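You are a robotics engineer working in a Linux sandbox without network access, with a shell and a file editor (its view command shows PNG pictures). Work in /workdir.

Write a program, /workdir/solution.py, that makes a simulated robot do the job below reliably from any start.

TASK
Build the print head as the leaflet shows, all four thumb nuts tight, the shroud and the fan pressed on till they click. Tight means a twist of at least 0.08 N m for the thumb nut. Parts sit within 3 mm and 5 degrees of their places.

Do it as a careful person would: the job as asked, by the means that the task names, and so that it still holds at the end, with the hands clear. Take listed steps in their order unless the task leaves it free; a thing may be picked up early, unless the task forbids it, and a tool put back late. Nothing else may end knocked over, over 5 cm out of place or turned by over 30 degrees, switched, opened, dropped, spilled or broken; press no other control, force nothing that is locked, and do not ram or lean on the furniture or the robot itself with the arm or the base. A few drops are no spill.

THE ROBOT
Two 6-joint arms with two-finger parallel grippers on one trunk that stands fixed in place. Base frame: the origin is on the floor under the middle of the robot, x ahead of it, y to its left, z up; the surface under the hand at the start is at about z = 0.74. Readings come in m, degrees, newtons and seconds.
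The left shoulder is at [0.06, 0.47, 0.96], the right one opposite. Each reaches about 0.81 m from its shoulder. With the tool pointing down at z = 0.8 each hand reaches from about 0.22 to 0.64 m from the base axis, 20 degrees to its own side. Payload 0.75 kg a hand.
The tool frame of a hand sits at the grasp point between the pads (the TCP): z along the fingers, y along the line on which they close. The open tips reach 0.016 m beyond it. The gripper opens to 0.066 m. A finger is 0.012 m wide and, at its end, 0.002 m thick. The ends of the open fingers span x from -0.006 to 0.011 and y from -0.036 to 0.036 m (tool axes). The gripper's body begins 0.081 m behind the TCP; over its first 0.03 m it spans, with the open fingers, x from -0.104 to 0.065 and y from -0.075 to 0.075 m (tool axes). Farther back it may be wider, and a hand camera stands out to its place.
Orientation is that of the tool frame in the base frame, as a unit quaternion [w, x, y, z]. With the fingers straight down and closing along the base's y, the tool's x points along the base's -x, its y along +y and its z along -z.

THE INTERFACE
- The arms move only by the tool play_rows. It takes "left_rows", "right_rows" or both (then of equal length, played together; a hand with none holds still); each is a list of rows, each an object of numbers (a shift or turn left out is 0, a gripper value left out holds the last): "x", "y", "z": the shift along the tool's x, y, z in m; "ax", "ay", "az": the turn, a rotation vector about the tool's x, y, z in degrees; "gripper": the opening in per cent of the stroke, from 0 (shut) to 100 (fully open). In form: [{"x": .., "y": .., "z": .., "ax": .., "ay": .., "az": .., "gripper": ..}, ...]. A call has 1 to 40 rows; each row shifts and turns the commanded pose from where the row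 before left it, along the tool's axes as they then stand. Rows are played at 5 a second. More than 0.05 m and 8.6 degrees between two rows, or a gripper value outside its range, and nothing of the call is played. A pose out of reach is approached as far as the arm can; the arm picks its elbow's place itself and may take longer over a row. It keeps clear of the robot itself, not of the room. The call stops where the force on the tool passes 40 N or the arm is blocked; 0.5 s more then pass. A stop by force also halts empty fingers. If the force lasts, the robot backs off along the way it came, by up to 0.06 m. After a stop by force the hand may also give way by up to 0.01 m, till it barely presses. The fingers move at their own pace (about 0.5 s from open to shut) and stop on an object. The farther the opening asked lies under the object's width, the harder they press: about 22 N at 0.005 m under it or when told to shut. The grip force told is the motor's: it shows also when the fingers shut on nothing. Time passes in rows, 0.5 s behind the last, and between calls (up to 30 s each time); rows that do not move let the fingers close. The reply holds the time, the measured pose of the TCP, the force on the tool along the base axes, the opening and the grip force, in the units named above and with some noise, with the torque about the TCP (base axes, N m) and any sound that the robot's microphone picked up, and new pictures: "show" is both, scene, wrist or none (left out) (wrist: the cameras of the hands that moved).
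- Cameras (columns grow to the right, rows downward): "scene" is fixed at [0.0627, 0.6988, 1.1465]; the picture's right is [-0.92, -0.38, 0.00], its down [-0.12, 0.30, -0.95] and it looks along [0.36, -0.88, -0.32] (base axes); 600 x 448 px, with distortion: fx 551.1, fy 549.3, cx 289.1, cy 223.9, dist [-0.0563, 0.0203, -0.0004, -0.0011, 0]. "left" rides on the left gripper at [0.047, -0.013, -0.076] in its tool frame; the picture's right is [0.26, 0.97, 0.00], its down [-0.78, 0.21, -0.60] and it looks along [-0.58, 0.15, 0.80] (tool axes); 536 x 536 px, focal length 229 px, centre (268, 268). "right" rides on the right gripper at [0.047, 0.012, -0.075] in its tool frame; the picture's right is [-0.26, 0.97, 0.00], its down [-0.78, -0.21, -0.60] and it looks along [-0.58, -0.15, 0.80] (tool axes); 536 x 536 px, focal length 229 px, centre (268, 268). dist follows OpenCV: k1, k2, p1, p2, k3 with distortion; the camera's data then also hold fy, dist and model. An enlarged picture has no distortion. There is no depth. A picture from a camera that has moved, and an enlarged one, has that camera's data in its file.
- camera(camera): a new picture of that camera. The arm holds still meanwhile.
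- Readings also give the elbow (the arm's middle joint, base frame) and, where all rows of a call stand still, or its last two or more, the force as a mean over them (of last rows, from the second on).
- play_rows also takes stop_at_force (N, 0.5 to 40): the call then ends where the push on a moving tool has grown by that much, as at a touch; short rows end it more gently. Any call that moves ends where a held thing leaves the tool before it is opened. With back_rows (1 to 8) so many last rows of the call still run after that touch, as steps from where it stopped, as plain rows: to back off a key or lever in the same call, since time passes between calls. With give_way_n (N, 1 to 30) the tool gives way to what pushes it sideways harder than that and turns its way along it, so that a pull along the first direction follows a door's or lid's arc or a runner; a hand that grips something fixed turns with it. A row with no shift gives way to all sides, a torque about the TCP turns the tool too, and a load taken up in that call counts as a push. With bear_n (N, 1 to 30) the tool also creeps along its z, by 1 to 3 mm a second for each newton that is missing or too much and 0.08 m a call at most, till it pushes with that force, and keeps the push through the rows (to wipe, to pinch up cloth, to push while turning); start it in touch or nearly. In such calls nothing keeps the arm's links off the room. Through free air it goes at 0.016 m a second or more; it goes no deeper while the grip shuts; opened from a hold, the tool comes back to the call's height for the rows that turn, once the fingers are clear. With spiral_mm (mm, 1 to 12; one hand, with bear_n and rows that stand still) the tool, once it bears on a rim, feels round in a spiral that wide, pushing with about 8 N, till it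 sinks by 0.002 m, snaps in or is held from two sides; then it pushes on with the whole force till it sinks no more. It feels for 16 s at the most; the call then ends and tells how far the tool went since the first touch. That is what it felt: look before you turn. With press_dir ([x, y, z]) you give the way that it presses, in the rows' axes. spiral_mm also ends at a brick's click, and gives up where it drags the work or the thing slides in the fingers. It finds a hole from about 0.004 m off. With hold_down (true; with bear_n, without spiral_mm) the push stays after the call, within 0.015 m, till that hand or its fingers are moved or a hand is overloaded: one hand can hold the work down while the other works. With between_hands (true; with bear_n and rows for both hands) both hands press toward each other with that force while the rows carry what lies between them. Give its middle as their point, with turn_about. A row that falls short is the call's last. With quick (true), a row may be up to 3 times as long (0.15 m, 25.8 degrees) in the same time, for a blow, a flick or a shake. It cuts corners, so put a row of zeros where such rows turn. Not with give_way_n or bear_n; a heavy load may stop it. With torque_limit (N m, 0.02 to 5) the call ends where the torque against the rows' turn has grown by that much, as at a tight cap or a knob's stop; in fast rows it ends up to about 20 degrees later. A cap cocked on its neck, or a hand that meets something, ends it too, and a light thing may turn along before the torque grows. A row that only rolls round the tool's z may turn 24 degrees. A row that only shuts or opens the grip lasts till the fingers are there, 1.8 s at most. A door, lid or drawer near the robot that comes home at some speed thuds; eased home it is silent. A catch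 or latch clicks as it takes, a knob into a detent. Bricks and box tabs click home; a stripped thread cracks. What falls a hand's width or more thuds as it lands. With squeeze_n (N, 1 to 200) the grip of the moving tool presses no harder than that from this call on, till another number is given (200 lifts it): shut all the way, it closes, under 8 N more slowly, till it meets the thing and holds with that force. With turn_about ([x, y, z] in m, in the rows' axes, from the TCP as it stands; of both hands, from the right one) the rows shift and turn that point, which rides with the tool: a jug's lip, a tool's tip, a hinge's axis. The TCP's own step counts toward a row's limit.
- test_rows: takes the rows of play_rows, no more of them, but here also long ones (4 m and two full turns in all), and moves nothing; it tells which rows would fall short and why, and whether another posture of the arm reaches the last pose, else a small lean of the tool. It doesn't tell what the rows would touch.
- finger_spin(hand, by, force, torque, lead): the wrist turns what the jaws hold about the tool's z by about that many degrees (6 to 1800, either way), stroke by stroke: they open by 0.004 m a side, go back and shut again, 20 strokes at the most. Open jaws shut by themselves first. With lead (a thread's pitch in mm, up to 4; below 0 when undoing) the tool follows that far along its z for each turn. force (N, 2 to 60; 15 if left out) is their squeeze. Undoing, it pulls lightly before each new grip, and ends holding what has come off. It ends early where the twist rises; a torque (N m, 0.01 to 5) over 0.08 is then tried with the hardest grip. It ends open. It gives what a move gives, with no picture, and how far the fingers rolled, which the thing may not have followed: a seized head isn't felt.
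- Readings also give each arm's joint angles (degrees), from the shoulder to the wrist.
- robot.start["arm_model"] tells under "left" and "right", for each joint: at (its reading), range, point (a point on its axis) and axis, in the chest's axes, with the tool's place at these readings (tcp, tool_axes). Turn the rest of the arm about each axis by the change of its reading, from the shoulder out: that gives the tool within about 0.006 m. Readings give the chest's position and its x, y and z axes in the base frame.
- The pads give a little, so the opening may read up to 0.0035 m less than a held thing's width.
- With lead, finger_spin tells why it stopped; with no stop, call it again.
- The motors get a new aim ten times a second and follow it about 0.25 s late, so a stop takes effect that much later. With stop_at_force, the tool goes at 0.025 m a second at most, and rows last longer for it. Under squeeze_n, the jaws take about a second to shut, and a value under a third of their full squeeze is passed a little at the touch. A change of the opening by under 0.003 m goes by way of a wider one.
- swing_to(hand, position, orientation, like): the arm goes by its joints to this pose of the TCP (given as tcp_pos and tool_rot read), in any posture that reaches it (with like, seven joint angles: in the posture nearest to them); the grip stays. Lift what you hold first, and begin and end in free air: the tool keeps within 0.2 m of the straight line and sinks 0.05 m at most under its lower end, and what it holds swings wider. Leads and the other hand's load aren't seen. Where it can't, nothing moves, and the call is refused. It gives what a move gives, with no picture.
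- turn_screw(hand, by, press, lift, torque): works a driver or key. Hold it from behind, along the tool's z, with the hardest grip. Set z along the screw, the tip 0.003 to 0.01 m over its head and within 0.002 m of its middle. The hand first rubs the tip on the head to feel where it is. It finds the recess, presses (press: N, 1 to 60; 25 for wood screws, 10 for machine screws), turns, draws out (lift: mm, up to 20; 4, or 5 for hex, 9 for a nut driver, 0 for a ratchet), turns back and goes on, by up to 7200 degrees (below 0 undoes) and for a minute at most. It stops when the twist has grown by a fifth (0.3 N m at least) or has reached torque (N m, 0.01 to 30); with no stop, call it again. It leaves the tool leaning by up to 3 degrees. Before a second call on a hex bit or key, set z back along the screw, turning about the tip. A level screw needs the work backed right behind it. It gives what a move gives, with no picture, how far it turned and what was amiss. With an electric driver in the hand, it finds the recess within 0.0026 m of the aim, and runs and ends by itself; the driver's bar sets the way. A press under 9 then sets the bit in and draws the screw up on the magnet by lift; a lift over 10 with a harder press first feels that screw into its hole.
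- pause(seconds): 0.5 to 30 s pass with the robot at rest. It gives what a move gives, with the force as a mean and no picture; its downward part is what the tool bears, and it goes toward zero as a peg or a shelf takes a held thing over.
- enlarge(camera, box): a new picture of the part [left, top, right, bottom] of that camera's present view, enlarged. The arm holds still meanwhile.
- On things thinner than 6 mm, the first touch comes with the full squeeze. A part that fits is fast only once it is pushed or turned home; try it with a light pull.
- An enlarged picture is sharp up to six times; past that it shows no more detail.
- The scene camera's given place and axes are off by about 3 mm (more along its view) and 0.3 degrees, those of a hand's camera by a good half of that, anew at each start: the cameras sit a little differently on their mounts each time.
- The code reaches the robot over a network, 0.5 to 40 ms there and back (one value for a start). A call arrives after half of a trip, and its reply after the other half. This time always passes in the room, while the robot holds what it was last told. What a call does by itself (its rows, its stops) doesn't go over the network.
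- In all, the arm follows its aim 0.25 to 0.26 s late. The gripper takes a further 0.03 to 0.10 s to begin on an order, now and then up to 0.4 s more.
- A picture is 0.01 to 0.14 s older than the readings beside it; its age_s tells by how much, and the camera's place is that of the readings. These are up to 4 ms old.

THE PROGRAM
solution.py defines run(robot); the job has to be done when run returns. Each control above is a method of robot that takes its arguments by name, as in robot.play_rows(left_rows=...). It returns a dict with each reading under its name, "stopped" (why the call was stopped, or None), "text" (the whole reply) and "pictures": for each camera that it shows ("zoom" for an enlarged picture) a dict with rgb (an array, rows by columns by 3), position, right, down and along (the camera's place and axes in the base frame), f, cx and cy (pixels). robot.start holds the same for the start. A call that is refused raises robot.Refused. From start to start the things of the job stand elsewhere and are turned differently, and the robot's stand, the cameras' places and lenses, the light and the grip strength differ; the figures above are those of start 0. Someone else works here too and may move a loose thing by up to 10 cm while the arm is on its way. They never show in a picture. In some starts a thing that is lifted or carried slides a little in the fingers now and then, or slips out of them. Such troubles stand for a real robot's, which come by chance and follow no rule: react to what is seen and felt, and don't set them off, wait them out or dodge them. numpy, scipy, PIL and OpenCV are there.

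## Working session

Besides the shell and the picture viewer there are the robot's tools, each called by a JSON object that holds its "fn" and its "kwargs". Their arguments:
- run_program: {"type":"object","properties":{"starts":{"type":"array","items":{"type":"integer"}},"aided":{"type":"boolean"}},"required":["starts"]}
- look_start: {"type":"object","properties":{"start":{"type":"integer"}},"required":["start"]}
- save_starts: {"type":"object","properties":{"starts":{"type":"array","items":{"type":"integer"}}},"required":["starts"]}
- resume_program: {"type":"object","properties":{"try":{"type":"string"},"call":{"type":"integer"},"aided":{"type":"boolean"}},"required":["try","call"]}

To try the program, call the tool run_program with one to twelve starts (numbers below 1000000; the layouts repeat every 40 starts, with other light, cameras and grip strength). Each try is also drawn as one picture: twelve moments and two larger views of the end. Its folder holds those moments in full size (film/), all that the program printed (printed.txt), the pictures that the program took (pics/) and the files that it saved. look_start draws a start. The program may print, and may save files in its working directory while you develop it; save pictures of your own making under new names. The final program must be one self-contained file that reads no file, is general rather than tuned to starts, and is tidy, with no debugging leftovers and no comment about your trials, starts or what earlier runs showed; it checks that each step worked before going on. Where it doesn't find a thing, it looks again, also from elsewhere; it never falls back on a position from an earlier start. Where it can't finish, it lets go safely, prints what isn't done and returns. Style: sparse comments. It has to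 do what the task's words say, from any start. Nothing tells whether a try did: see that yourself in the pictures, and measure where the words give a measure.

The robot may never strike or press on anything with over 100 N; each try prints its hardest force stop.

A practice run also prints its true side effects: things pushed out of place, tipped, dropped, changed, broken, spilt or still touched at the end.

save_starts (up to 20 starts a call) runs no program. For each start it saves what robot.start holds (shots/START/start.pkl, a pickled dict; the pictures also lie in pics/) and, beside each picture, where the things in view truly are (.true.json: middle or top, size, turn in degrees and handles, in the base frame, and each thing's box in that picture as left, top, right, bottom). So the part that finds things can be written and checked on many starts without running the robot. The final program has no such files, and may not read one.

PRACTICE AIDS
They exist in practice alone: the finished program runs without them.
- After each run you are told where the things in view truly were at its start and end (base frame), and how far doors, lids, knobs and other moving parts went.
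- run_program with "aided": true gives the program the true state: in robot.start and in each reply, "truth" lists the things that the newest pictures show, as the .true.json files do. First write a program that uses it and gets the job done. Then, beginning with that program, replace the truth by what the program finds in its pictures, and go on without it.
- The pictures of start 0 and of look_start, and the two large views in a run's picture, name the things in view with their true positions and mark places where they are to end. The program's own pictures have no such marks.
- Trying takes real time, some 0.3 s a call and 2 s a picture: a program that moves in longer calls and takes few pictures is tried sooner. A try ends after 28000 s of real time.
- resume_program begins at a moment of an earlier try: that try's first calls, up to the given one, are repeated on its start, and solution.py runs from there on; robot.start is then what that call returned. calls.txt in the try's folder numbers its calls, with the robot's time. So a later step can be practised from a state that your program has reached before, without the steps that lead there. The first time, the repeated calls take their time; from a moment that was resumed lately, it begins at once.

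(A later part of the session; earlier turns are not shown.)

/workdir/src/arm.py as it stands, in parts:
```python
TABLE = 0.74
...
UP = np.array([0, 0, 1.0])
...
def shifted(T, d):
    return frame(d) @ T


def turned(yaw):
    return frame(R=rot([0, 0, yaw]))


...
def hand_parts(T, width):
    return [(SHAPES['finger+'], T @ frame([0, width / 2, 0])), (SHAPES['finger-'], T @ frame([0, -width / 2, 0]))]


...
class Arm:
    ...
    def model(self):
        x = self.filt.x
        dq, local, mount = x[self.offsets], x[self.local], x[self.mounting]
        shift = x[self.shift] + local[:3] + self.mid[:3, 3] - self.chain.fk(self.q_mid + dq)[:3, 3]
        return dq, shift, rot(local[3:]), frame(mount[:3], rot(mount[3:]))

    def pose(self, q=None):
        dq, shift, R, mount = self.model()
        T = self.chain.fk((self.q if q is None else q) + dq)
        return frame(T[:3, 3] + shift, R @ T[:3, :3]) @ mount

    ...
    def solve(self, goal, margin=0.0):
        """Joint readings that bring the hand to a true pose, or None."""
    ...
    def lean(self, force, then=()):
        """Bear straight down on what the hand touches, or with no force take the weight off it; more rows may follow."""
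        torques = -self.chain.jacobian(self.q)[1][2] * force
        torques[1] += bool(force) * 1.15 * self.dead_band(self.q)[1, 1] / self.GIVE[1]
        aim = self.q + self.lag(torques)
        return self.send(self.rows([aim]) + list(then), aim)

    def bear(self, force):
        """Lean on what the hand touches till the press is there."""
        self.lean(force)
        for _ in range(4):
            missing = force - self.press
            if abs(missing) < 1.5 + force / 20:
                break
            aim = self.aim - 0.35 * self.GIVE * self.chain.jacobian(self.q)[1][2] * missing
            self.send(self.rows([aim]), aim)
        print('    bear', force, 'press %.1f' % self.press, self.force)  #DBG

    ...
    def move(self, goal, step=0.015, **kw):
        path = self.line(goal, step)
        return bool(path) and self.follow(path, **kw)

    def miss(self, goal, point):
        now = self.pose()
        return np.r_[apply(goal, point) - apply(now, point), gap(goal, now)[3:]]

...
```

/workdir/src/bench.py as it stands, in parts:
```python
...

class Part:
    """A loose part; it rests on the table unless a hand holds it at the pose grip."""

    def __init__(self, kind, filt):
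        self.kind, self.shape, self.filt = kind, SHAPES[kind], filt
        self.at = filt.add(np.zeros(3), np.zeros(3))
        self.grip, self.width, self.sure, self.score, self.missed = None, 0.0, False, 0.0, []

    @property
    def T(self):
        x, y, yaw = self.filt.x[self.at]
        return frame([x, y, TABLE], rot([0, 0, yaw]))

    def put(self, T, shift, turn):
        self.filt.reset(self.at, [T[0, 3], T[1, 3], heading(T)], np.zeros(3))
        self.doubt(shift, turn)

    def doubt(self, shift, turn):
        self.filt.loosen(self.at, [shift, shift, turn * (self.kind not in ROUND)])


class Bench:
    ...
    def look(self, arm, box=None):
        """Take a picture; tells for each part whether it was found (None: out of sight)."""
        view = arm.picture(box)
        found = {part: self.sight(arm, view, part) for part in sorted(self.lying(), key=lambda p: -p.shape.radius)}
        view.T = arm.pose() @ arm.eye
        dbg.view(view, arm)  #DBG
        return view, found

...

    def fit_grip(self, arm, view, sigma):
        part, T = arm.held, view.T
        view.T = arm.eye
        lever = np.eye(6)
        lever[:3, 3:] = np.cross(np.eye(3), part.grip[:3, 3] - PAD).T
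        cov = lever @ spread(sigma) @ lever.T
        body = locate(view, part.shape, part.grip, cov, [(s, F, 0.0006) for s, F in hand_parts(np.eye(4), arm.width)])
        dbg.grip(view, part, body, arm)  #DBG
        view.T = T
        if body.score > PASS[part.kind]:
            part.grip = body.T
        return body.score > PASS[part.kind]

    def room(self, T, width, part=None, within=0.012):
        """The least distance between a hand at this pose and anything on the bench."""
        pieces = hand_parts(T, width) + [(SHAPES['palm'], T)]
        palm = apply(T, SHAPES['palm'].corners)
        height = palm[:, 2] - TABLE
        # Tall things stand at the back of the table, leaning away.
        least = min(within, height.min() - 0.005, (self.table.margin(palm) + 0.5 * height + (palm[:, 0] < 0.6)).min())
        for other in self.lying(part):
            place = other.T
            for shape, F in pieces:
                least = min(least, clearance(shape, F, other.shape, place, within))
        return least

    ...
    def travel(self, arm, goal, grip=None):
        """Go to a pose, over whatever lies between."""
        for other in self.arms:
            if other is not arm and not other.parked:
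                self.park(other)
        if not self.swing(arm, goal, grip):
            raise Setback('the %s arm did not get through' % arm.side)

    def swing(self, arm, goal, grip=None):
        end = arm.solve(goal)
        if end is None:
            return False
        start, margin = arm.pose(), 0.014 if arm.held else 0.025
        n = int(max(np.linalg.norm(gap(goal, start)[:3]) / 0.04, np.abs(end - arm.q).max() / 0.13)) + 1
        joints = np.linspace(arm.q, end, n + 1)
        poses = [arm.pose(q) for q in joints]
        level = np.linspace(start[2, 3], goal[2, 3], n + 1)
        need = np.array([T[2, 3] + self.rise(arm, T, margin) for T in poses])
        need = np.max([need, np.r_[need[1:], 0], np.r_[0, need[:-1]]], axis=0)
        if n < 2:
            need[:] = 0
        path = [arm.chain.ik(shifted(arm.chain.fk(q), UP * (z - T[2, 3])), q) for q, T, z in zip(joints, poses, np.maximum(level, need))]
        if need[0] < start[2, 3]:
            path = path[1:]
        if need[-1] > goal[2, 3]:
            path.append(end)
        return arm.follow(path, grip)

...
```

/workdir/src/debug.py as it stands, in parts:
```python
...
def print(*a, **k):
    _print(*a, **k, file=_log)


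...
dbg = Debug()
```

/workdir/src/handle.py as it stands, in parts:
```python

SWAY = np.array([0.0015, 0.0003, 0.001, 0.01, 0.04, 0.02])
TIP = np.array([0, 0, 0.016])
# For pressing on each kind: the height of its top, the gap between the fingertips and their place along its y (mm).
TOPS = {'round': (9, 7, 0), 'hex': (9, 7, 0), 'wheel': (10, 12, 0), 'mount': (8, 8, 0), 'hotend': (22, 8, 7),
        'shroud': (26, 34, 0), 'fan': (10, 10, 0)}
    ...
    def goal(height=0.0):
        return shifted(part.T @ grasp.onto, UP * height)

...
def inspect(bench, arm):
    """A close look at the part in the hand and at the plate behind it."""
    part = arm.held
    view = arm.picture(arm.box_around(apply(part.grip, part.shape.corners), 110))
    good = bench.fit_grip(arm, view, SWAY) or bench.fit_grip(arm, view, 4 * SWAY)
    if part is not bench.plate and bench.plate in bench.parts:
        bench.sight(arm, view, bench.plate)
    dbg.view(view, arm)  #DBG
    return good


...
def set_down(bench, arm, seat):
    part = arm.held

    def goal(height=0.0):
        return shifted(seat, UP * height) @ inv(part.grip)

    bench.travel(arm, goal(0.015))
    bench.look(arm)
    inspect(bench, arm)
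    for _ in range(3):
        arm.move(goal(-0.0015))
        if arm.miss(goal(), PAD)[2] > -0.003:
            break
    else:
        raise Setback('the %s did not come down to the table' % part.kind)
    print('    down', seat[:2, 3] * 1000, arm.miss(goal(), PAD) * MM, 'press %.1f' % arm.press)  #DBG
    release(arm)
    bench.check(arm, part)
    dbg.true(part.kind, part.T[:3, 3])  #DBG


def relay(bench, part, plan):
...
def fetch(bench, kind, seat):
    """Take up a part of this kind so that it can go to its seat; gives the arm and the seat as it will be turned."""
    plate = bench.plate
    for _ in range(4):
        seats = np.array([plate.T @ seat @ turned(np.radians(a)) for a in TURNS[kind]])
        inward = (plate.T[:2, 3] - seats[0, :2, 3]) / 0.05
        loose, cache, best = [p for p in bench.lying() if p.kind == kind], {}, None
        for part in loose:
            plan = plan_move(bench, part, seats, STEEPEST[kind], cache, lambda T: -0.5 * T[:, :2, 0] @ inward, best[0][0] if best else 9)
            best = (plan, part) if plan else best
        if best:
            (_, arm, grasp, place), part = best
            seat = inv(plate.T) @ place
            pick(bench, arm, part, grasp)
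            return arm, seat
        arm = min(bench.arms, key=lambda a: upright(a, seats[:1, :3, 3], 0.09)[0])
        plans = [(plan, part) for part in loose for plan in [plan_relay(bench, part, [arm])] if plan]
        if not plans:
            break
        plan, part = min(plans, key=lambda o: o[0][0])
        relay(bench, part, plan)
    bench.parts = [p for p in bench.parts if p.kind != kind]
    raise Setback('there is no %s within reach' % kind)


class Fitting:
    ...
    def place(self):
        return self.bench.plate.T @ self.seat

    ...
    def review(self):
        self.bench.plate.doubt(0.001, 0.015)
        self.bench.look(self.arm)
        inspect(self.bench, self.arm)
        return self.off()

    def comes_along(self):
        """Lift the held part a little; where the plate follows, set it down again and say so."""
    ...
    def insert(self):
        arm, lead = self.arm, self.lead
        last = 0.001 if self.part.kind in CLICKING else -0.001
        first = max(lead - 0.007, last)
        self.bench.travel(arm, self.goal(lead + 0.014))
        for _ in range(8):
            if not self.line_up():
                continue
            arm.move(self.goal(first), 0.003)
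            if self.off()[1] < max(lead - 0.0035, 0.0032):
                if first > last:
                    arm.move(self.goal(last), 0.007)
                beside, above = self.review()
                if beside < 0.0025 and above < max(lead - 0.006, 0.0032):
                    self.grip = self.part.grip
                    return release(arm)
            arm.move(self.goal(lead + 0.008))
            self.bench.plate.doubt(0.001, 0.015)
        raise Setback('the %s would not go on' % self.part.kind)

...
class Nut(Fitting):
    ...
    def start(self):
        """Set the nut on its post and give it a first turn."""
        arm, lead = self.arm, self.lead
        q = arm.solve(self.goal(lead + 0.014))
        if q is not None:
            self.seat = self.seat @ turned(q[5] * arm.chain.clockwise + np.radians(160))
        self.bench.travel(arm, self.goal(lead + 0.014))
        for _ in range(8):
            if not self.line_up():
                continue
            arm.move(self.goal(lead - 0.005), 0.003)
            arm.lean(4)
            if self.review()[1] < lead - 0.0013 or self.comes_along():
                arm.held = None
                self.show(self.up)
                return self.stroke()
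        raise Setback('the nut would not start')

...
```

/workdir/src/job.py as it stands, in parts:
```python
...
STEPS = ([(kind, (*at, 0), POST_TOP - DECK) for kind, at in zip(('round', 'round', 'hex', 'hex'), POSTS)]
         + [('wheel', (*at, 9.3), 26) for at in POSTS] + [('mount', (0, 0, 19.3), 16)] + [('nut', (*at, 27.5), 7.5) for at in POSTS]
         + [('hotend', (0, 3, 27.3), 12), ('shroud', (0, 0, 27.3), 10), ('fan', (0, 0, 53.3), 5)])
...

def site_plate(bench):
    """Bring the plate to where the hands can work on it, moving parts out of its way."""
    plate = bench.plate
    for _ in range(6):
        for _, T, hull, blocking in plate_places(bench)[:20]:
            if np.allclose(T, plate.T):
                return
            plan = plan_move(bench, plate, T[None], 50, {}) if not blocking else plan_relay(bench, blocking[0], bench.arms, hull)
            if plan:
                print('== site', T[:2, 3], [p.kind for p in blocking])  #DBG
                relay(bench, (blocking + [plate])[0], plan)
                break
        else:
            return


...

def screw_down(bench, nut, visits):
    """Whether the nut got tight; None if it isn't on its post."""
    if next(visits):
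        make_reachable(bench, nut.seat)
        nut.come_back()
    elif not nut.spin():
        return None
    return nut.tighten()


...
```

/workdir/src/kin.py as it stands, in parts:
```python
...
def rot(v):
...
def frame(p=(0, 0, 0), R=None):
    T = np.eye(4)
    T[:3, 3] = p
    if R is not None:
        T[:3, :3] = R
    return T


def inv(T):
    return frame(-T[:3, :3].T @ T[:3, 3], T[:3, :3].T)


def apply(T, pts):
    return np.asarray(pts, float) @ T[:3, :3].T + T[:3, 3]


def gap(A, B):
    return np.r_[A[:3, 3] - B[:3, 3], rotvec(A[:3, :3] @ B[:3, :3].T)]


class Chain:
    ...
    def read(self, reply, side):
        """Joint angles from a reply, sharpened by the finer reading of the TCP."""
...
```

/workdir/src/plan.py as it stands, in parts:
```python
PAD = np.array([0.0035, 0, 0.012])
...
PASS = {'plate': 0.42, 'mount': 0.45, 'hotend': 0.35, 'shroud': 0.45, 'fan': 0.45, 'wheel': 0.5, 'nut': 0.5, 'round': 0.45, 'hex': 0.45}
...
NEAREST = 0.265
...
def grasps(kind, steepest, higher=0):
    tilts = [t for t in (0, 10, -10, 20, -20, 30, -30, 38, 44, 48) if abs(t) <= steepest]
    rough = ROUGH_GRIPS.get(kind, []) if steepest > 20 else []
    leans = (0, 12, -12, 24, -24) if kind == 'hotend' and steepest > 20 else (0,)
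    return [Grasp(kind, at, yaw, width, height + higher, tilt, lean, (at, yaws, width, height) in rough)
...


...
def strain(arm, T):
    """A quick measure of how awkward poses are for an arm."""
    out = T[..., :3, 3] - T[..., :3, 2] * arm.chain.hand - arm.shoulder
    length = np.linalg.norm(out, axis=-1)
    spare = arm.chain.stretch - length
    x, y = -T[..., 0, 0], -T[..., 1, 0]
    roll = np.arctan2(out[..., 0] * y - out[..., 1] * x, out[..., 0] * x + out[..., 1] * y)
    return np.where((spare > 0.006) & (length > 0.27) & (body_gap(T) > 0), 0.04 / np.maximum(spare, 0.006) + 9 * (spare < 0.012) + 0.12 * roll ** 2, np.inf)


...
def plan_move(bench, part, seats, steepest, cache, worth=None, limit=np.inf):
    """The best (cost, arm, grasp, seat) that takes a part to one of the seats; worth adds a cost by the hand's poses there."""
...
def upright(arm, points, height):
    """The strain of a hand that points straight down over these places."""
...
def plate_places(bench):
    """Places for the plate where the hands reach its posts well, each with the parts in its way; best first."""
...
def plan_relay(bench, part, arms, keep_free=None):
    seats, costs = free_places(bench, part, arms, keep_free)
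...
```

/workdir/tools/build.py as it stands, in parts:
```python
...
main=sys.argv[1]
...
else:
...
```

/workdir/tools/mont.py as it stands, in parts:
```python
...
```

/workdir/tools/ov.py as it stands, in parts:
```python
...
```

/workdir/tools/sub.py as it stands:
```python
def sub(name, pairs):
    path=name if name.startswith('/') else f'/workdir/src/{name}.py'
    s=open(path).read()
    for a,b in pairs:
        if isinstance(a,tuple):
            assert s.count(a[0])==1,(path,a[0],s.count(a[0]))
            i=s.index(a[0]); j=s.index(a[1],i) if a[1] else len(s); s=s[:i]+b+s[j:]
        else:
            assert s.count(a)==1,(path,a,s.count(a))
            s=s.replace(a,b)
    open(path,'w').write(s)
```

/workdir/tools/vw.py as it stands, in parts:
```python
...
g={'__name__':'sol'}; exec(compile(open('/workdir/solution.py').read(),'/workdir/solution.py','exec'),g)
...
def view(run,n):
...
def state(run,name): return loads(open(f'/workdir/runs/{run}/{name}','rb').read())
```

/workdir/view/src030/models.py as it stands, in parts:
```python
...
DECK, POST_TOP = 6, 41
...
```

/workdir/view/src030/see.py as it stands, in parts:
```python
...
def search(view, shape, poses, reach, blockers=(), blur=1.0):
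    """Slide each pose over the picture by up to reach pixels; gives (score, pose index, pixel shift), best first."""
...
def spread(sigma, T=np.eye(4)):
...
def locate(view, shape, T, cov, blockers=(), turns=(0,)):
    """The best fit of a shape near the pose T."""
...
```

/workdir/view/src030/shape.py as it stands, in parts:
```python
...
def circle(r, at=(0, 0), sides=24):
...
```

```bash
cd /workdir; cat tools/vw.py; cat tools/fake.py; ls runs/036_start8/*.pkl | grep state | tail -4; ls runs/036_start43/*.pkl | grep state | head -3;  ls runs/036_start43/*.pkl | grep state | tail -5; cat src/find.py
```

```text
import pickle,cv2,numpy as np,os,builtins
os.makedirs('/tmp/vw',exist_ok=True); os.chdir('/tmp/vw')
g={'__name__':'sol'}; exec(compile(open('/workdir/solution.py').read(),'/workdir/solution.py','exec'),g)
globals().update({k:v for k,v in g.items() if k not in('print','__name__')})
def view(run,n):
    d='/workdir/runs/'+run; m=pickle.load(open(f'{d}/r{n:03d}.pkl','rb'))
    v=View(dict(rgb=np.ascontiguousarray(cv2.imread(f'{d}/r{n:03d}.jpg')[...,::-1]),f=m['f'],cx=m['c'][0]+.5,cy=m['c'][1]+.5),m['T'],m['wood'])
    return v,m
def state(run,name): return loads(open(f'/workdir/runs/{run}/{name}','rb').read())
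# kinematic stand-in to catch plain bugs and planning failures: no pictures of use
import sys,os,pickle,json,time,numpy as np,builtins
s=int(sys.argv[1]); os.makedirs(f'/tmp/fk{s}',exist_ok=True); os.chdir(f'/tmp/fk{s}')
g={'__name__':'sol'}; exec(compile(open('/workdir/solution.py').read(),'/workdir/solution.py','exec'),g)
st=pickle.load(open(f'/workdir/shots/{s}/start.pkl','rb'))
th={}
for c in ['scene','left','right']:
    for t in json.load(open(f'/workdir/shots/{s}/pics/000_{c}.true.json'))['things']: th[tuple(t['centre'])]=t
st['truth']=list(th.values())
from scipy.spatial.transform import Rotation
W=[.018]; stats={'pick':0,'tilt':[], 'room':[]}
class R:
    start=st
    class Refused(Exception): pass
    def __init__(s):
        s.c={h:g['Chain'](st,h) for h in('left','right')}; s.q={h:s.c[h].read(st,h) for h in s.c}; s.w={h:.066 for h in s.c}; s.t=0
    def rep(s):
        r={'stopped':None,'text':'','pictures':{},'clock':s.t}
        for h in s.c:
            T,p,_=s.c[h].links(s.q[h]); x,y,z,w=Rotation.from_matrix(T[:3,:3]).as_quat()
            r.update({h+'_tcp_pos':T[:3,3],h+'_tool_rot':[w,x,y,z],h+'_elbow':p[2],h+'_joint angles':np.insert(np.degrees(s.q[h]),2,0),h+'_grip_width':s.w[h],h+'_force':[0,0,0],h+'_ft_torque':[0,0,0]})
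        return r
    def play_rows(s,**kw):
        for h in s.c:
            assert len(kw.get(h+'_rows',[]))<=40
            for row in kw.get(h+'_rows',[]):
                v=np.array([row.get(k,0) for k in('x','y','z','ax','ay','az')]); assert np.linalg.norm(v[:3])<=.05 and (np.linalg.norm(v[3:])<=8.6 or not v[:5].any() and abs(v[5])<=24),v
                s.q[h]=s.c[h].ik(s.c[h].fk(s.q[h])@g['frame'](v[:3],g['rot'](np.radians(v[3:]))),s.q[h]); s.t+=.2
                lim=s.c[h].limits
                if (s.q[h]<lim[:,0]-.02).any() or (s.q[h]>lim[:,1]+.02).any(): print('LIMIT',h,np.degrees(s.q[h]).round())
                if 'gripper' in row: s.w[h]=row['gripper']*.00066 or W[0]
        s.t+=.5
        r=s.rep(); r['stopped']='twist' if 'torque_limit' in kw else None
        return r
    def camera(s,camera): r=s.rep(); r['pictures']={camera:st['pictures'][camera]}; return r
    def enlarge(s,camera,box): r=s.rep(); r['pictures']={'zoom':st['pictures'][camera]}; return r
G=type('G',(),g)
g['Arm'].dead_band=lambda s,q:np.zeros((2,6))
g['Arm'].lean=lambda s,f,then=():s.play([{}]+list(then))
g['Arm'].bear=lambda s,f:None
g['Bench'].fit_grip=lambda *a:True
g['Bench'].sight=lambda *a:True
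g['Debug'].view=lambda *a:None
g['Debug'].save=lambda *a:None
g['Fitting'].rests=lambda s:True
g['Fitting'].home=lambda s:(s.press((8,)),True)[1]
g['Nut'].follow_plate=lambda s:(s.show(s.up),0)[1]
g['Fitting'].comes_along=lambda s:True
def survey(b):
    for t in st['truth']:
        kind=g['NAMES'].get(t['name'])
        if kind:
            p=b.plate if kind=='plate' else g['Part'](kind,b.filt); p.sure=True
            p.put(g['frame']([*t['centre'][:2],.74],g['rot']([0,0,np.radians(t['yaw'])])),.001,.01); b.parts.append(p)
    f=f'/workdir/view/bench{s}.pkl'
    if os.path.exists(f):
        old=g['loads'](open(f,'rb').read()); b.table=old.table
        b.parts=[]
        for o in old.parts:
            p=b.plate if o.kind=='plate' else g['Part'](o.kind,b.filt); p.sure=True; p.put(o.T,.001,.01); b.parts.append(p)
        return
    for kind in b.missing():
        p=g['Part'](kind,b.filt); p.sure=True; p.put(g['frame']([.3,-.3-.04*len(b.parts)%.1,.74]),.001,.01); b.parts.append(p); print('invented',kind)
    P=np.array([p.T[:2,3] for p in b.parts]); pts=b.table.points
    b.table.votes[(pts[...,0]>P[:,0].min()-.04)&(pts[...,0]<P[:,0].max()+.04)]=1
    for p in b.parts: b.table.cover(g['outline'](p,p.T))
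g['survey']=survey
pick=g['take_hold']
def pick2(bench,arm,part,grasp):
    W[0]=grasp.width-.001; stats['pick']+=1
    if grasp.tilt: stats['tilt'].append((part.kind,grasp.tilt))
    return pick(bench,arm,part,grasp)
g['take_hold']=pick2
def why(b):
    kind=[l for l in open('log.txt') if l.startswith('Try')][-1].split()[5]
    for p in b.lying():
        if p.kind!=kind: continue
        for arm in b.arms:
            n=[0]*5; tl=set(); best=-1
            for gr in g['grasps'](kind,45):
                T=p.T@gr.T
                best=max(best,arm.chain.stretch-np.linalg.norm(T[:3,3]-T[:3,2]*arm.chain.hand-arm.shoulder))
                if g['strain'](arm,T)==np.inf: continue
                n[0]+=1; tl.add(gr.tilt)
                if any(arm.solve(g['shifted'](T,g['UP']*z),.006) is None for z in(0,.045)): continue
                n[1]+=1
                m=b.table.margin; b.table.margin=lambda p:np.ones(len(p)); r=b.room(g['shifted'](T,g['UP']*.003),gr.opening,p); b.table.margin=m
                if r<=.002: continue
                n[2]+=1
                if b.room(g['shifted'](T,g['UP']*.003),gr.opening,p)<=.002: continue
                n[3]+=1
                if min(g['clearance'](sh,F,p.shape,np.eye(4)) for sh,F in g['hand_parts'](gr.T,gr.opening)+[(g['SHAPES']['palm'],gr.T)])>.002: n[4]+=1
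            print(kind,(p.T[:2,3]*1000).round(),'yaw %.0f'%np.degrees(g['heading'](p.T)),arm.side,'r %.3f'%np.linalg.norm((p.T[:3,3]-arm.shoulder)[:2]),'spare %.3f'%best,n,sorted(tl))
    print('plate',b.plate.T[:2,3],np.degrees(g['heading'](b.plate.T)),'stretch',arm.chain.stretch,arm.chain.hand,np.degrees(arm.chain.limits).round().tolist())
def rec(b): why(b); raise g['Unfinished']('setback')
g['recover']=rec
t0=time.time()
g['run'](R())
log=open('log.txt').read().split('\n')
print(s,stats['pick'],stats['tilt'],[l for l in log if l.startswith(('Try','Stop','END','== site'))])
runs/036_start8/state_0364_mount.pkl
runs/036_start8/state_0399_nut.pkl
runs/036_start8/state_0495_nut.pkl
runs/036_start8/state_0603_nut.pkl
runs/036_start43/state_0077_round.pkl
runs/036_start43/state_0077_survey.pkl
runs/036_start43/state_0102_round.pkl
runs/036_start43/state_0285_mount.pkl
runs/036_start43/state_0326_nut.pkl
runs/036_start43/state_0615_nut.pkl
runs/036_start43/state_0724_nut.pkl
runs/036_start43/state_0852_nut.pkl


# Radius of a part's spot on the table, and how much wider the bare ring round it is.
SIZES = [(0.042, 1.75, ('plate', 'mount')), (0.019, 2.0, ('shroud', 'fan', 'hotend')),
         (0.0095, 1.8, ('wheel', 'nut')), (0.0055, 1.9, ('round', 'hex'))]
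# Least and greatest brightness, red to green and blue to green, relative to the wood.
TONES = {
    'dark': ((0, 0.8, 0.9), (0.9, 1.08, 1.55)), 'grey': ((0.4, 0.78, 1.05), (9, 1.03, 1.55)),
    'light': ((0.9, 0.78, 1.05), (9, 1.03, 1.55)), 'brass': ((0, 0.85, 0), (9, 1.45, 0.85)),
    'red': ((0, 1.3, 0.8), (9, 9, 1.4)), 'orange': ((0, 1.17, 0.5), (9, 1.8, 1.1)),
    'blue': ((0, 0, 1.55), (9, 0.7, 9)), 'teal': ((0, 0, 0.95), (9, 0.74, 1.5)),
}


def share(view, points, name):
    """The share of these points that have a colour."""
    r, g, b = (view.sample(view.norm, view.project(points)[0][None])[0] + 0.03).T
    tone = np.c_[g, r / g, b / g]
    return ((tone > TONES[name][0]) & (tone < TONES[name][1])).all(1).mean()


def coloured(view, body):
    """The share of a fitted body's sample points that have the colour they should."""
    shares = []
    for name, points in body.shape.colours:
        points = apply(body.T, np.array(points) / 1000)
        points = points[view.open_to(points, [(body.shape, body.T, -0.0003), *body.blockers])]
        if len(points) > 1:
            shares.append(share(view, points, name))
    return np.mean(shares) if shares else 0


def foreign(view):
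    """Where a picture shows something other than wood, be that in shade or overexposed."""
    r, g, b = np.moveaxis(view.norm + 0.03, -1, 0)
    g = np.where(view.rgb[..., 1] > 240, np.maximum(g, b), g)
    r = np.where(view.rgb[..., 0] > 240, np.maximum(r, g), r)
    tone = np.log(np.dstack([g, r / g, b / g]))
    bare = ((g > 0.36) & (np.abs(tone[..., 1]) < 0.11) & (np.abs(tone[..., 2]) < 0.16)).astype(np.float32)
    weight = cv2.GaussianBlur(bare, (0, 0), 9) + 1e-3
    local = cv2.GaussianBlur(tone * bare[..., None], (0, 0), 9) / weight[..., None]
    odd = (np.linalg.norm((tone - local) / [0.45, 0.09, 0.13], axis=2) > 1) | (weight < 0.15)
    return cv2.morphologyEx(odd.astype(np.uint8), cv2.MORPH_CLOSE, np.ones((3, 3), np.uint8))


class Table:
    """A map of the table top, seen from above."""

    CELL, LOW = 0.002, np.array([0.1, -0.56])

    def __init__(self):
        self.votes = np.zeros((340, 560), np.float32)
        self.covered = np.zeros(self.votes.shape, np.uint8)
        self.depth = None

    @property
    def points(self):
        cells = np.moveaxis(np.indices(self.votes.shape), 0, -1)
        return np.dstack([self.LOW + cells * self.CELL, np.full(self.votes.shape, TABLE + 0.003)])

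    def cells(self, points):
        return np.clip(np.round((points[:, :2] - self.LOW) / self.CELL).astype(np.int32), 0, np.array(self.votes.shape, np.int32) - 1)

    def flatten(self, view, blockers):
        """Which cells a picture shows, and which of them aren't bare."""
        points = self.points
        coarse = points[1::3, 1::3]
        seen = view.open_to(coarse.reshape(-1, 3), blockers).reshape(coarse.shape[:2]) & view.steep(coarse)
        seen = (cv2.resize(seen.astype(np.float32), self.votes.shape[::-1]) > 0.9).astype(np.float32)
        return seen, seen * view.sample(foreign(view).astype(np.float32), view.project(points)[0])

    def spots(self, view, blockers, least):
        """Pixels where something of a part's size stands out, with the kinds of that size and colour; large ones first."""
        seen, odd = self.flatten(view, blockers)
        points, out = self.points, []
        for radius, wider, kinds in SIZES:
            k = radius / self.CELL
            n = int(k * wider + 2)
            d = np.hypot(*np.mgrid[-n:n + 1, -n:n + 1])
            (inside, a), (around, b) = ([cv2.filter2D(m, -1, (zone / zone.sum()).astype(np.float32)) for m in (odd, seen)]
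                                        for zone in (d <= k, np.abs(d - k * wider) < 1.5))
            score = (inside / (a + 1e-3) - around / (b + 1e-3)) * (a > 0.8) * (b > 0.5)
            disc = np.c_[np.argwhere(d <= k) - n, np.zeros((d <= k).sum())] * self.CELL
            while score.max() > least:
                i, j = np.unravel_index(score.argmax(), score.shape)
                fitting = [kind for kind in kinds if share(view, points[i, j] + disc, SHAPES[kind].colours[0][0]) > 0.08]
                out.append((view.project(points[i, j])[0], fitting))
                cv2.circle(score, (int(j), int(i)), int(1.5 * k) + 1, 0, -1)
        return out

    def see(self, view, blockers):
        seen, odd = self.flatten(view, blockers)
        self.votes += seen - 2 * odd
        self.depth = None

    def cover(self, hull):
        cv2.fillConvexPoly(self.covered, self.cells(hull)[:, ::-1].copy(), 1)
        self.depth = None

    def margin(self, points):
        """How far points lie inside the part of the table that is free of strange things."""
        if self.depth is None:
            free = (self.votes > 0).astype(np.uint8) | cv2.dilate(self.covered, np.ones((13, 13), np.uint8))
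            free = cv2.medianBlur(free, 3)
            free &= cv2.dilate(cv2.fillConvexPoly(np.zeros_like(free), cv2.convexHull(cv2.findNonZero(self.covered)), 1),
                               cv2.getStructuringElement(cv2.MORPH_ELLIPSE, (61, 61)))
            inside, outside = (cv2.distanceTransform(m, cv2.DIST_L2, 5) for m in (free, 1 - free))
            self.depth = (inside - outside) * self.CELL
        return self.depth[tuple(self.cells(points).T)]

    def holds(self, hull, margin):
        rim = np.vstack([hull + (np.roll(hull, 1, 0) - hull) * t for t in np.arange(0, 1, 0.2)])
        return self.margin(rim).min() >= margin
```

```bash
cd /workdir; cat > /tmp/d8.py <<'EOF'
import sys; sys.path.insert(0,'/workdir/tools')
from vw import *
np.set_printoptions(precision=3,suppress=True)
b=state('036_start8','state_0603_nut.pkl')
seat=frame((np.array(STEPS[len(b.pieces)-1][1])+[0,0,DECK])/1000)
at=(b.plate.T@seat)
print(at[:3,3],[upright(a,at[None,:3,3],0.09) for a in b.arms])
gr=[g for g in grasps('nut',0)][0]
for a in b.arms:
    print(a.side,a.chain.stretch)
    for yaw in range(0,360,60):
        T=at@turned(np.radians(yaw))@gr.T
        print(yaw,strain(a,T),[a.solve(shifted(T,UP*z),m) is not None for m in (.006,.0015,0) for z in (0,.045)],b.room(shifted(T,UP*.003),gr.width+.008,None))
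b=state('036_start43','state_0077_survey.pkl')
P=plate_places(b); print(len(P))
for c,T,h,bl in P[:24]:
    plan = plan_move(b, b.plate, T[None], 50, {}) if not bl else plan_relay(b, bl[0], b.arms, h)
    print('%.1f'%c,T[:2,3],np.allclose(T,b.plate.T),[p.kind for p in bl],bool(plan))
d=b.table.depth
img=np.dstack([np.clip(d*4000,0,255),(b.table.votes>0)*120,b.table.covered*255]).astype(np.uint8)[::-1,::-1]
cv2.imwrite('/workdir/view/a.png',cv2.resize(img,None,fx=2,fy=2,interpolation=0))
EOF
python3 /tmp/d8.py; python3 tools/ov.py 036_start43 4 400 157 158 160 161 162 163 164 172
```

```text
[0.421 0.008 0.773] [array([2.682]), array([inf])]
left 0.6058020322027929
0 2.9920805508372545 [True, False, True, True, True, True] 0.006699999999999949
60 2.509980423718583 [True, False, True, True, True, True] 0.006699999999999949
120 2.295382862705703 [True, False, True, True, True, True] 0.006699999999999949
180 2.2907236088786807 [True, False, True, True, True, True] 0.006699999999999949
240 2.4942515756063752 [True, False, True, True, True, True] 0.006699999999999949
300 2.9622352624354837 [True, False, True, True, True, True] 0.006699999999999949
right 0.605875231807333
0 16.03595609450745 [False, False, True, False, True, True] 0.006699999999999949
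60 16.246785318903758 [False, False, True, False, True, True] 0.006699999999999949
120 16.064465476267763 [False, False, True, False, True, False] 0.006699999999999949
180 inf [False, False, True, False, True, False] 0.006699999999999949
240 inf [False, False, True, False, True, False] 0.006699999999999949
300 inf [False, False, True, False, True, True] 0.006699999999999949
1220
9.9 [0.553 0.369] True [] True
10.8 [0.31 0.  ] False ['wheel'] True
10.9 [ 0.31  -0.012] False ['wheel'] True
11.1 [0.34  0.025] False ['wheel'] True
11.1 [0.33  0.025] False ['wheel'] True
11.1 [0.33  0.013] False ['wheel'] True
11.2 [0.34  0.013] False ['wheel'] True
11.2 [ 0.46 -0.2 ] False [] False
11.2 [0.32  0.013] False ['wheel'] True
11.2 [0.32 0.  ] False ['wheel'] True
11.2 [ 0.32  -0.012] False ['wheel'] True
11.2 [ 0.36 -0.15] False ['nut'] True
11.2 [0.35  0.025] False ['wheel'] True
11.2 [0.36  0.025] False ['wheel'] True
11.2 [0.35  0.025] False ['wheel'] True
11.2 [0.32  0.025] False ['wheel'] True
11.3 [0.34  0.013] False ['wheel', 'nut'] True
11.3 [0.32  0.013] False ['wheel'] True
11.3 [0.33  0.013] False ['wheel'] True
11.3 [ 0.36  -0.137] False ['nut'] True
11.3 [ 0.36 -0.2 ] False ['fan'] True
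11.3 [ 0.36  -0.137] False ['nut'] True
11.3 [ 0.36 -0.2 ] False ['fan'] True
11.3 [ 0.46  -0.188] False [] True
```

View /workdir/view/ov.png

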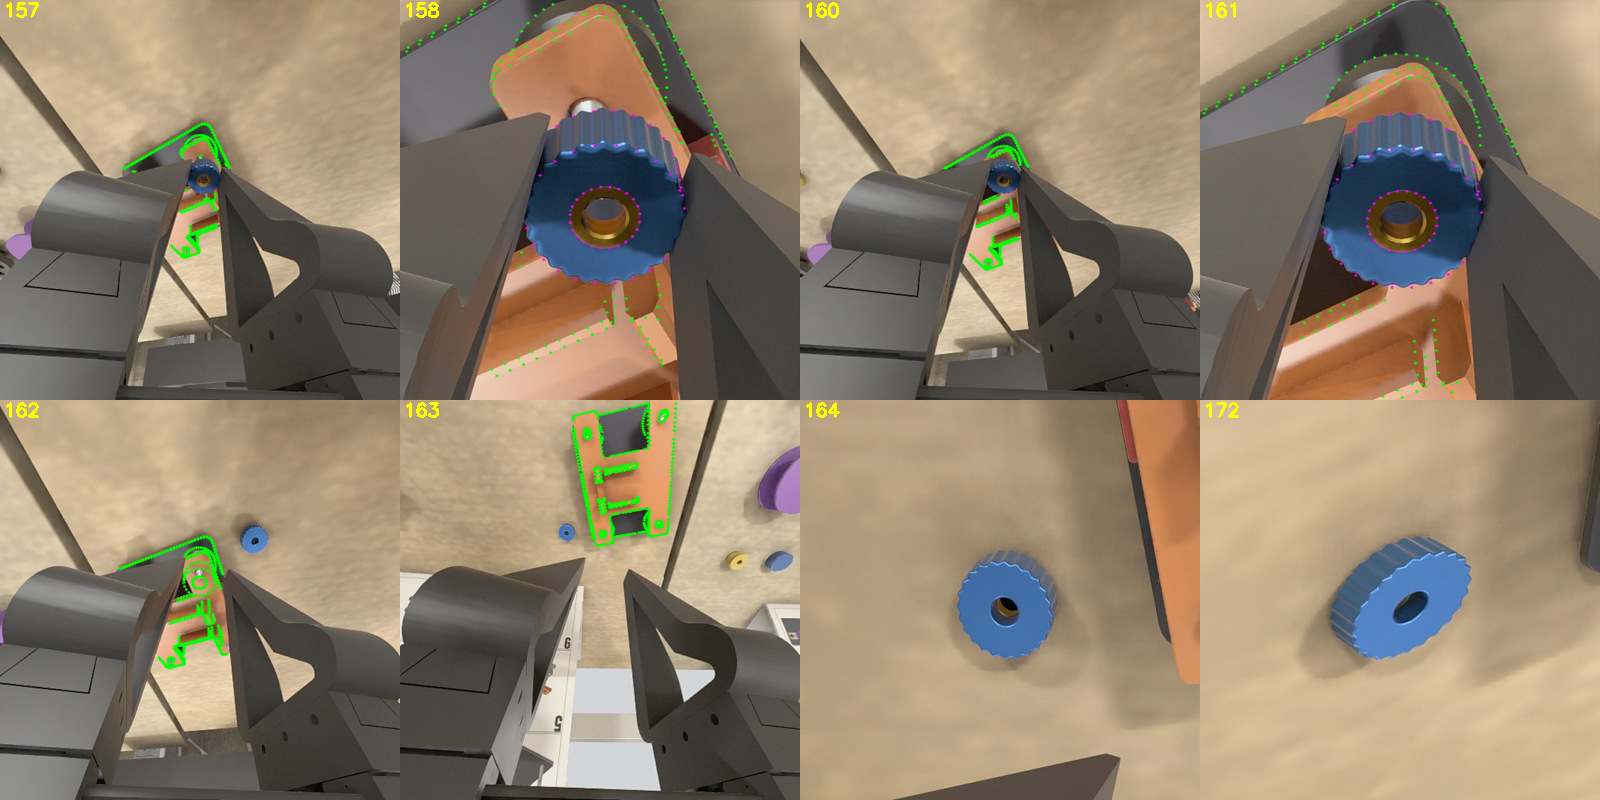

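```bash
cd /workdir; cat > tools/stats.py <<'EOF'
import re,sys,glob,numpy as np
def nums(s): return [float(x) for x in re.findall(r'-?\d+\.?\d*(?:e-?\d+)?',s)]
offs=[];picks=0
for f in sorted(sum([glob.glob(f'/workdir/runs/{r}_start*/log.txt') for r in sys.argv[1:]],[])):
    kind=None; name=f.split('/')[-2]; L=open(f).read().split('\n'); nuts=[]
    for i,l in enumerate(L):
        if l.startswith('== pick'): kind=l.split()[2]; picks+=1; tilt=l.split('tilt')[1].split()[0]; first=True
        if l.startswith('    grip'):
            sc=float(l.split()[1].split('/')[0]); mv=nums(l.split('moved')[1].split(']')[0])
            if abs(mv[2])>1.5 or abs(mv[0])>2 or max(map(abs,mv[3:]))>4 or sc<(.42 if kind=='hotend' else .5):
                if first: print(name,i,kind,'tilt',tilt,sc,mv)
                first=False
        if kind=='nut' and l.startswith('    off'):
            v=nums(l); nuts.append('%.1f/%.1f'%(np.hypot(v[0],v[1]),v[2]))
        if kind=='nut' and l.startswith('    pull'): nuts.append(l.split()[-1])
    print(name,'NUTS',' '.join(nuts))
print(picks)
EOF
python3 tools/stats.py 030 036
```

```text
030_start0 NUTS 0.7/4.7 0.6/3.7 0.9/4.7 1.8/4.1 0.17849887323972646]
030_start1 381 wheel tilt 30 0.85 [0.24, -0.05, -1.55, 0.23, 0.21, -0.47]
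030_start1 916 shroud tilt 20 0.7 [-1.6, -0.02, -3.11, -0.15, 0.26, 0.1]
030_start1 NUTS 0.3/5.2 0.5/4.1 0.8/5.0 1.0/3.9 0.4/5.7 0.9/4.2 1.2/4.2 1.1/3.6
030_start16 NUTS 0.6/4.6 0.6/4.3 0.5/4.9 1.3/4.4 0.5/4.6 0.6/4.0 0.1/5.0 0.6/4.0
030_start19 NUTS 
030_start2 321 plate tilt 20 0.49 [1.17, 0.01, 0.66, -0.13, 1.95, 0.1]
030_start2 476 hex tilt 20 0.48 [-0.16, -0.05, 0.3, -0.09, -0.05, 0.7]
030_start2 NUTS 
030_start3 143 wheel tilt 0 0.77 [0.07, 0.07, -1.67, 0.23, 0.37, 0.01]
030_start3 NUTS 1.3/4.8 1.6/3.4 0.6692417673078294]
030_start5 1144 nut tilt 0 0.83 [-0.1, 0.04, 2.29, 0.12, 0.28, -0.05]
030_start5 1158 nut tilt 0 0.85 [-0.57, 0.27, 1.9, -0.12, -0.5, -0.11]
030_start5 2283 nut tilt 0 0.84 [0.04, 0.01, 2.86, 0.04, -0.15, 0.01]
030_start5 NUTS 0.9/4.9 0.7/3.8 1.0/4.7 1.1/3.6 0.6/4.8 0.3/4.1 0.9/12.8 0.7/12.7 0.6889109720940986] 0.5/11.8 1.3/11.9 0.7049633061136289] 0.2/12.4 0.3/12.3 0.7077244176040739] 0.6/10.9 0.7/10.8 0.6994362682753246] 0.5/12.4 0.6/12.3 0.7135312256371239] 0.2/12.4 0.1/12.2 0.7010178385439159] 0.5/11.1 0.7/10.8 0.7017025114560701] 0.5/11.2 0.4/11.2 0.701714685473462] 0.4/11.4 0.6/11.3 0.7067820269254653] 1.3/10.8 1.6/11.0 0.7008095163977144] 0.8/11.8 0.7/11.8 0.6932868256311112] 1.7/9.8 0.6985882341804214] 0.3/12.5 0.4/12.4 0.701906657065578] 0.4/10.9 0.3/10.9 0.6892043402669707] 0.4/12.3 0.4/12.3 0.7131684652205129] 0.6/11.5 0.6/11.4 0.7178651281911343] 0.6/10.9 0.8/10.7 0.7114934979191813] 0.1/12.5 0.2/12.5 0.709133475705292] 0.4/11.3 0.5/11.1 0.7128004844674585] 0.7/11.9 0.8/11.8 0.7198230750773035] 0.4/12.4 0.6/11.9 0.690762109746981] 0.4/12.1 0.3/11.7 0.7035812992980423] 1.5/11.8 1.5/11.8 0.7052604956824661] 0.1/11.6 0.2/11.5 0.68913617499616] 0.2/11.6 0.6/11.4 0.7156287784919679] 0.3/11.3 0.3/11.3 0.7187638402021361] 0.5/11.7 0.4/11.6 0.7053543187437683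] 0.6/12.4 1.0/12.5 0.7070683672596569] 0.7/10.6 0.7/10.5 0.7100080862227416] 0.3/11.7 0.2/11.7 0.7117945657837136] 1.6/11.2 1.2/11.1 0.7061988909786459] 0.3/11.7 0.3/11.7 0.7147470030072445]
030_start7 NUTS 
030_start8 NUTS 
030_start9 346 hex tilt 0 0.48 [0.07, 0.06, 0.02, -0.29, 0.28, 0.33]
030_start9 NUTS 2.4/6.7 0.7001485207855758] 0.5/4.9 0.6/4.3 0.9/4.5 1.0/3.6 1.0/4.7 0.9/4.1 0.3/5.0 1.0/3.8
036_start19 364 wheel tilt 10 0.88 [-0.7, 0.11, -1.72, 0.25, 0.43, -0.04]
036_start19 780 nut tilt 44 0.85 [-0.3, 0.21, -1.76, -0.2, -0.41, 0.72]
036_start19 NUTS 0.2/6.0 0.6/4.8 0.9/5.2 0.3/5.9
036_start40 925 nut tilt 30 0.9 [0.1, -0.01, -1.76, 0.02, 0.57, -0.04]
036_start40 1064 shroud tilt 0 0.74 [-0.32, 0.0, -2.79, 0.02, 0.17, -0.07]
036_start40 NUTS 0.5/5.2 0.9/4.4 1.2/4.3 0.5/5.2
036_start42 641 mount tilt 0 0.78 [-0.16, 0.3, 2.1, -1.09, 0.02, 0.37]
036_start42 NUTS 1.0/4.7 0.8/5.0 1.0/4.4 0.8/4.3
036_start43 238 hex tilt 0 0.48 [0.12, 0.05, -0.36, -0.07, -0.14, 0.67]
036_start43 745 nut tilt 0 0.82 [0.61, 0.18, -1.54, 0.01, 0.93, -0.07]
036_start43 NUTS 2.0/5.9 0.8/4.1 0.4/5.0 0.8/4.5
036_start44 199 plate tilt 30 0.48 [-0.67, 0.25, -0.31, -0.32, -0.55, 0.04]
036_start44 871 hotend tilt 0 0.34 [0.76, -0.17, -0.26, 0.13, 2.7, 1.0]
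036_start44 NUTS 0.4/5.9 0.4/5.1 1.2/4.5 0.4/5.3
036_start45 NUTS 0.4/5.8 0.6/4.8 0.8/4.6 0.4/5.4
036_start46 616 mount tilt 0 0.75 [0.72, 0.01, 3.83, 0.19, 1.87, -0.28]
036_start46 NUTS 1.2/4.3 1.1/4.1 0.9/4.5 0.9/4.2
036_start47 211 hex tilt 0 0.74 [3.08, 0.36, 0.99, -0.56, 0.53, 0.17]
036_start47 NUTS 3.0/6.6 False 0.9/4.4 1.1/4.3 0.3/5.3 0.4/5.8
036_start50 539 wheel tilt 20 0.91 [0.17, -0.26, -1.52, -0.21, 0.14, 0.37]
036_start50 NUTS 0.2/5.8 3.5/6.9 False 0.3/5.0 0.3/5.9 0.3/5.3
036_start51 839 nut tilt 38 0.88 [0.67, -0.19, -1.77, 0.02, -0.16, -0.05]
036_start51 916 hotend tilt 0 0.59 [-0.18, 0.12, 2.34, -0.35, -2.04, 0.04]
036_start51 1037 fan tilt 0 0.41 [2.47, -0.37, 1.43, 0.01, 1.04, -0.17]
036_start51 NUTS 1.1/4.1 1.0/4.4 1.5/5.9 0.1/5.2
036_start56 148 plate tilt 0 0.09 [-0.65, 0.05, -1.45, 0.09, -1.43, 0.1]
036_start56 NUTS 
036_start8 456 wheel tilt 20 0.84 [0.41, -0.15, -2.05, 0.16, -0.02, -0.15]
036_start8 NUTS 0.4/5.3 0.9/4.4
432
```

```bash
cd /workdir; cat > /tmp/p.py <<'EOF'
import sys; sys.path.insert(0,'tools')
from sub import sub
sub('bench',[(("    def fit_grip(","    def room("),'''    def fit_grip(self, arm, view):
        """Find how the held part sits in the fingers, in which it may have slid and swung."""
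        part, T, view.T = arm.held, view.T, arm.eye
        fingers = [(s, F, 0.0006) for s, F in hand_parts(np.eye(4), arm.width)]

        def fit(grip):
            lever = np.eye(6)
            lever[:3, 3:] = np.cross(np.eye(3), grip[:3, 3] - PAD).T
            return locate(view, part.shape, grip, lever @ spread(SWAY) @ lever.T, fingers)

        body = fit(part.grip)
        if body.score < PASS[part.kind] + 0.15:
            down, pivot = -arm.pose()[2, :3], frame(apply(inv(part.grip), PAD))
            grips = [frame(PAD + down * slide, rot([0, pitch, 0])) @ frame(-PAD) @ part.grip @ pivot @ turned(yaw) @ inv(pivot)
                     for slide in (0, 0.002, 0.004, 0.006) for pitch in np.arange(-0.3, 0.31, 0.1)
                     for yaw in (np.arange(-0.9, 0.91, 0.075) if part is self.plate else (0,))]
            ranked = search(view, part.shape, grips, int(view.f / 60), fingers, 1 + view.f / 900)
            other = max([body] + [fit(grips[k]) for _, k, _ in ranked[:8]], key=lambda b: b.score)
            body = other if other.score > body.score + 0.08 else body
        dbg.grip(view, part, body, arm)  #DBG
        view.T = T
        if body.score > PASS[part.kind]:
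            part.grip = body.T
        return body.score > PASS[part.kind]

'''),
("\n\nclass Part:","SWAY = np.array([0.0015, 0.0003, 0.001, 0.01, 0.04, 0.02])\n\n\nclass Part:"),
("margin = arm.pose(), 0.014 if arm.held else 0.025","margin = arm.pose(), max(0.016, 0.6 * arm.held.shape.radius) if arm.held else 0.025"),
])
sub('handle',[("SWAY = np.array([0.0015, 0.0003, 0.001, 0.01, 0.04, 0.02])\n",""),
("bench.fit_grip(arm, view, SWAY) or bench.fit_grip(arm, view, 4 * SWAY)","bench.fit_grip(arm, view)"),
(("    bench.travel(arm, goal(0.015))","    print('    down'"),'''    height = max(0.015, 0.5 * part.shape.radius)
    bench.travel(arm, goal(height))
    bench.look(arm)
    inspect(bench, arm)
    if np.abs(gap(goal(height), arm.pose())[3:]).max() > 0.1:
        bench.travel(arm, goal(height))
    for _ in range(3):
        arm.move(goal(-0.0015))
        if arm.miss(goal(), PAD)[2] > -0.003:
            break
    else:
        arm.bear(6)
        arm.lean(0)
'''),
("            if self.review()[1] < lead - 0.0013 or self.comes_along():","            beside, above = self.review()\n            if beside < 0.0014 and above < lead - 0.0013 or self.comes_along():"),
("lambda T: -0.5 * T[:, :2, 0] @ inward, best[0][0] if best else 9)","lambda T: -0.5 * T[:, :2, 0] @ inward,\n                             best[0][0] if best else 9 + 8 * relays)"),
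("    for _ in range(4):\n        seats =","    for relays in range(4):\n        seats ="),
])
sub('plan',[("arm.chain.hand - arm.shoulder\n","arm.chain.hand - arm.shoulder - arm.model()[1]\n")])
sub('job',[(("def site_plate","def screw_down"),'''def awkward(bench, seat):
    at = seat[None, :3, 3]
    return at[0, 0] < NEAREST - 0.005 or min(upright(arm, at, at[0, 2] - TABLE + 0.06)[0] for arm in bench.arms) > 2.5


def site_plate(bench, seat=np.eye(4)):
    """Bring the plate to where the hands can work on it and on this seat, moving parts out of its way."""
    plate = bench.plate
    for _ in range(6):
        for _, T, hull, blocking in [place for place in plate_places(bench) if not awkward(bench, place[1] @ seat)][:20]:
            if np.allclose(T, plate.T):
                return
            plan = plan_move(bench, plate, T[None], 50, {}) if not blocking else plan_relay(bench, blocking[0], bench.arms, hull)
            if plan:
                print('== site', T[:2, 3], [p.kind for p in blocking])  #DBG
                relay(bench, (blocking + [plate])[0], plan)
                break
        else:
            return


def make_reachable(bench, seat):
    if awkward(bench, bench.plate.T @ seat):
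        site_plate(bench, seat)


'''),])
EOF
python3 /tmp/p.py; python3 tools/build.py dev; cat > /tmp/d56.py <<'EOF'
import sys,time; sys.path.insert(0,'/workdir/tools')
from vw import *
import vw
np.set_printoptions(precision=2,suppress=True)
vw.g['print']=print
import glob
def test(run,n,st):
    v,m=view(run,n); b=state(run,st); arm=b.arms[m['side']=='right']; arm.q=m['q']; arm.width=m['width']; arm.eye=m['eye']
    kind,grip=m['held']; part=b.plate if kind=='plate' else Part(kind,b.filt); part.grip=grip; arm.held=part
    t=time.time(); print(run,n,kind,b.fit_grip(arm,v),'%.1fs'%(time.time()-t))
    img=v.rgb[...,::-1].copy()
    for p in dbg.fits[-1][0]: cv2.circle(img,tuple(int(x) for x in p),2,(255,0,255),-1)
    return cv2.resize(img,(400,400))
s56=sorted(glob.glob('/workdir/runs/036_start56/state*'))[0].split('/')[-1]
s51=sorted(glob.glob('/workdir/runs/036_start51/state*'))[-1].split('/')[-1]
s44=sorted(glob.glob('/workdir/runs/036_start44/state*'))[-1].split('/')[-1]
ims=[test('036_start56',n,s56) for n in (65,66,69,70)]+[test('036_start51',n,s51) for n in (345,347,357,362)]
cv2.imwrite('/workdir/view/a.png',np.vstack([np.hstack(ims[:4]),np.hstack(ims[4:])]))
EOF
python3 /tmp/d56.py
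```

```text
2166 lines
    grip 0.54/103 s3 [-42.55  15.88  37.59] moved [  2.72  22.81   8.09  -0.99   2.85 -26.54] w 0.0038
036_start56 65 plate True 1.0s
    grip 0.60/78 s3 [-42.32  16.49  38.63] moved [  2.95  23.42   9.13  -1.14   4.03 -27.39] w 0.0038
036_start56 66 plate True 0.8s
    grip 0.74/100 s3 [-43.82  14.28  34.12] moved [  1.45  21.21   4.63  -0.12  -1.5  -24.4 ] w 0.0036
036_start56 69 plate True 0.9s
    grip 0.73/87 s3 [-43.67  14.05  32.34] moved [  1.6   20.98   2.84  -0.05  -1.25 -24.2 ] w 0.0036
036_start56 70 plate True 0.8s
    grip 0.89/190 s11 [ 3.54 -0.05 22.94] moved [ 0.39 -0.12  4.4   0.22  0.45 -0.07] w 0.0389
036_start51 345 fan True 0.1s
    grip 0.88/191 s6 [ 3.51 -0.07 23.01] moved [ 0.36 -0.14  4.47  0.24  0.35 -0.05] w 0.0389
036_start51 347 fan True 0.1s
    grip 0.85/191 s3 [ 3.53 -0.06 22.98] moved [ 0.38 -0.13  4.44  0.31  0.47  0.  ] w 0.0389
036_start51 357 fan True 0.1s
    grip 0.92/191 s1 [ 3.49 -0.07 23.04] moved [ 0.34 -0.14  4.5   0.3   0.3  -0.06] w 0.0389
036_start51 362 fan True 0.1s
```

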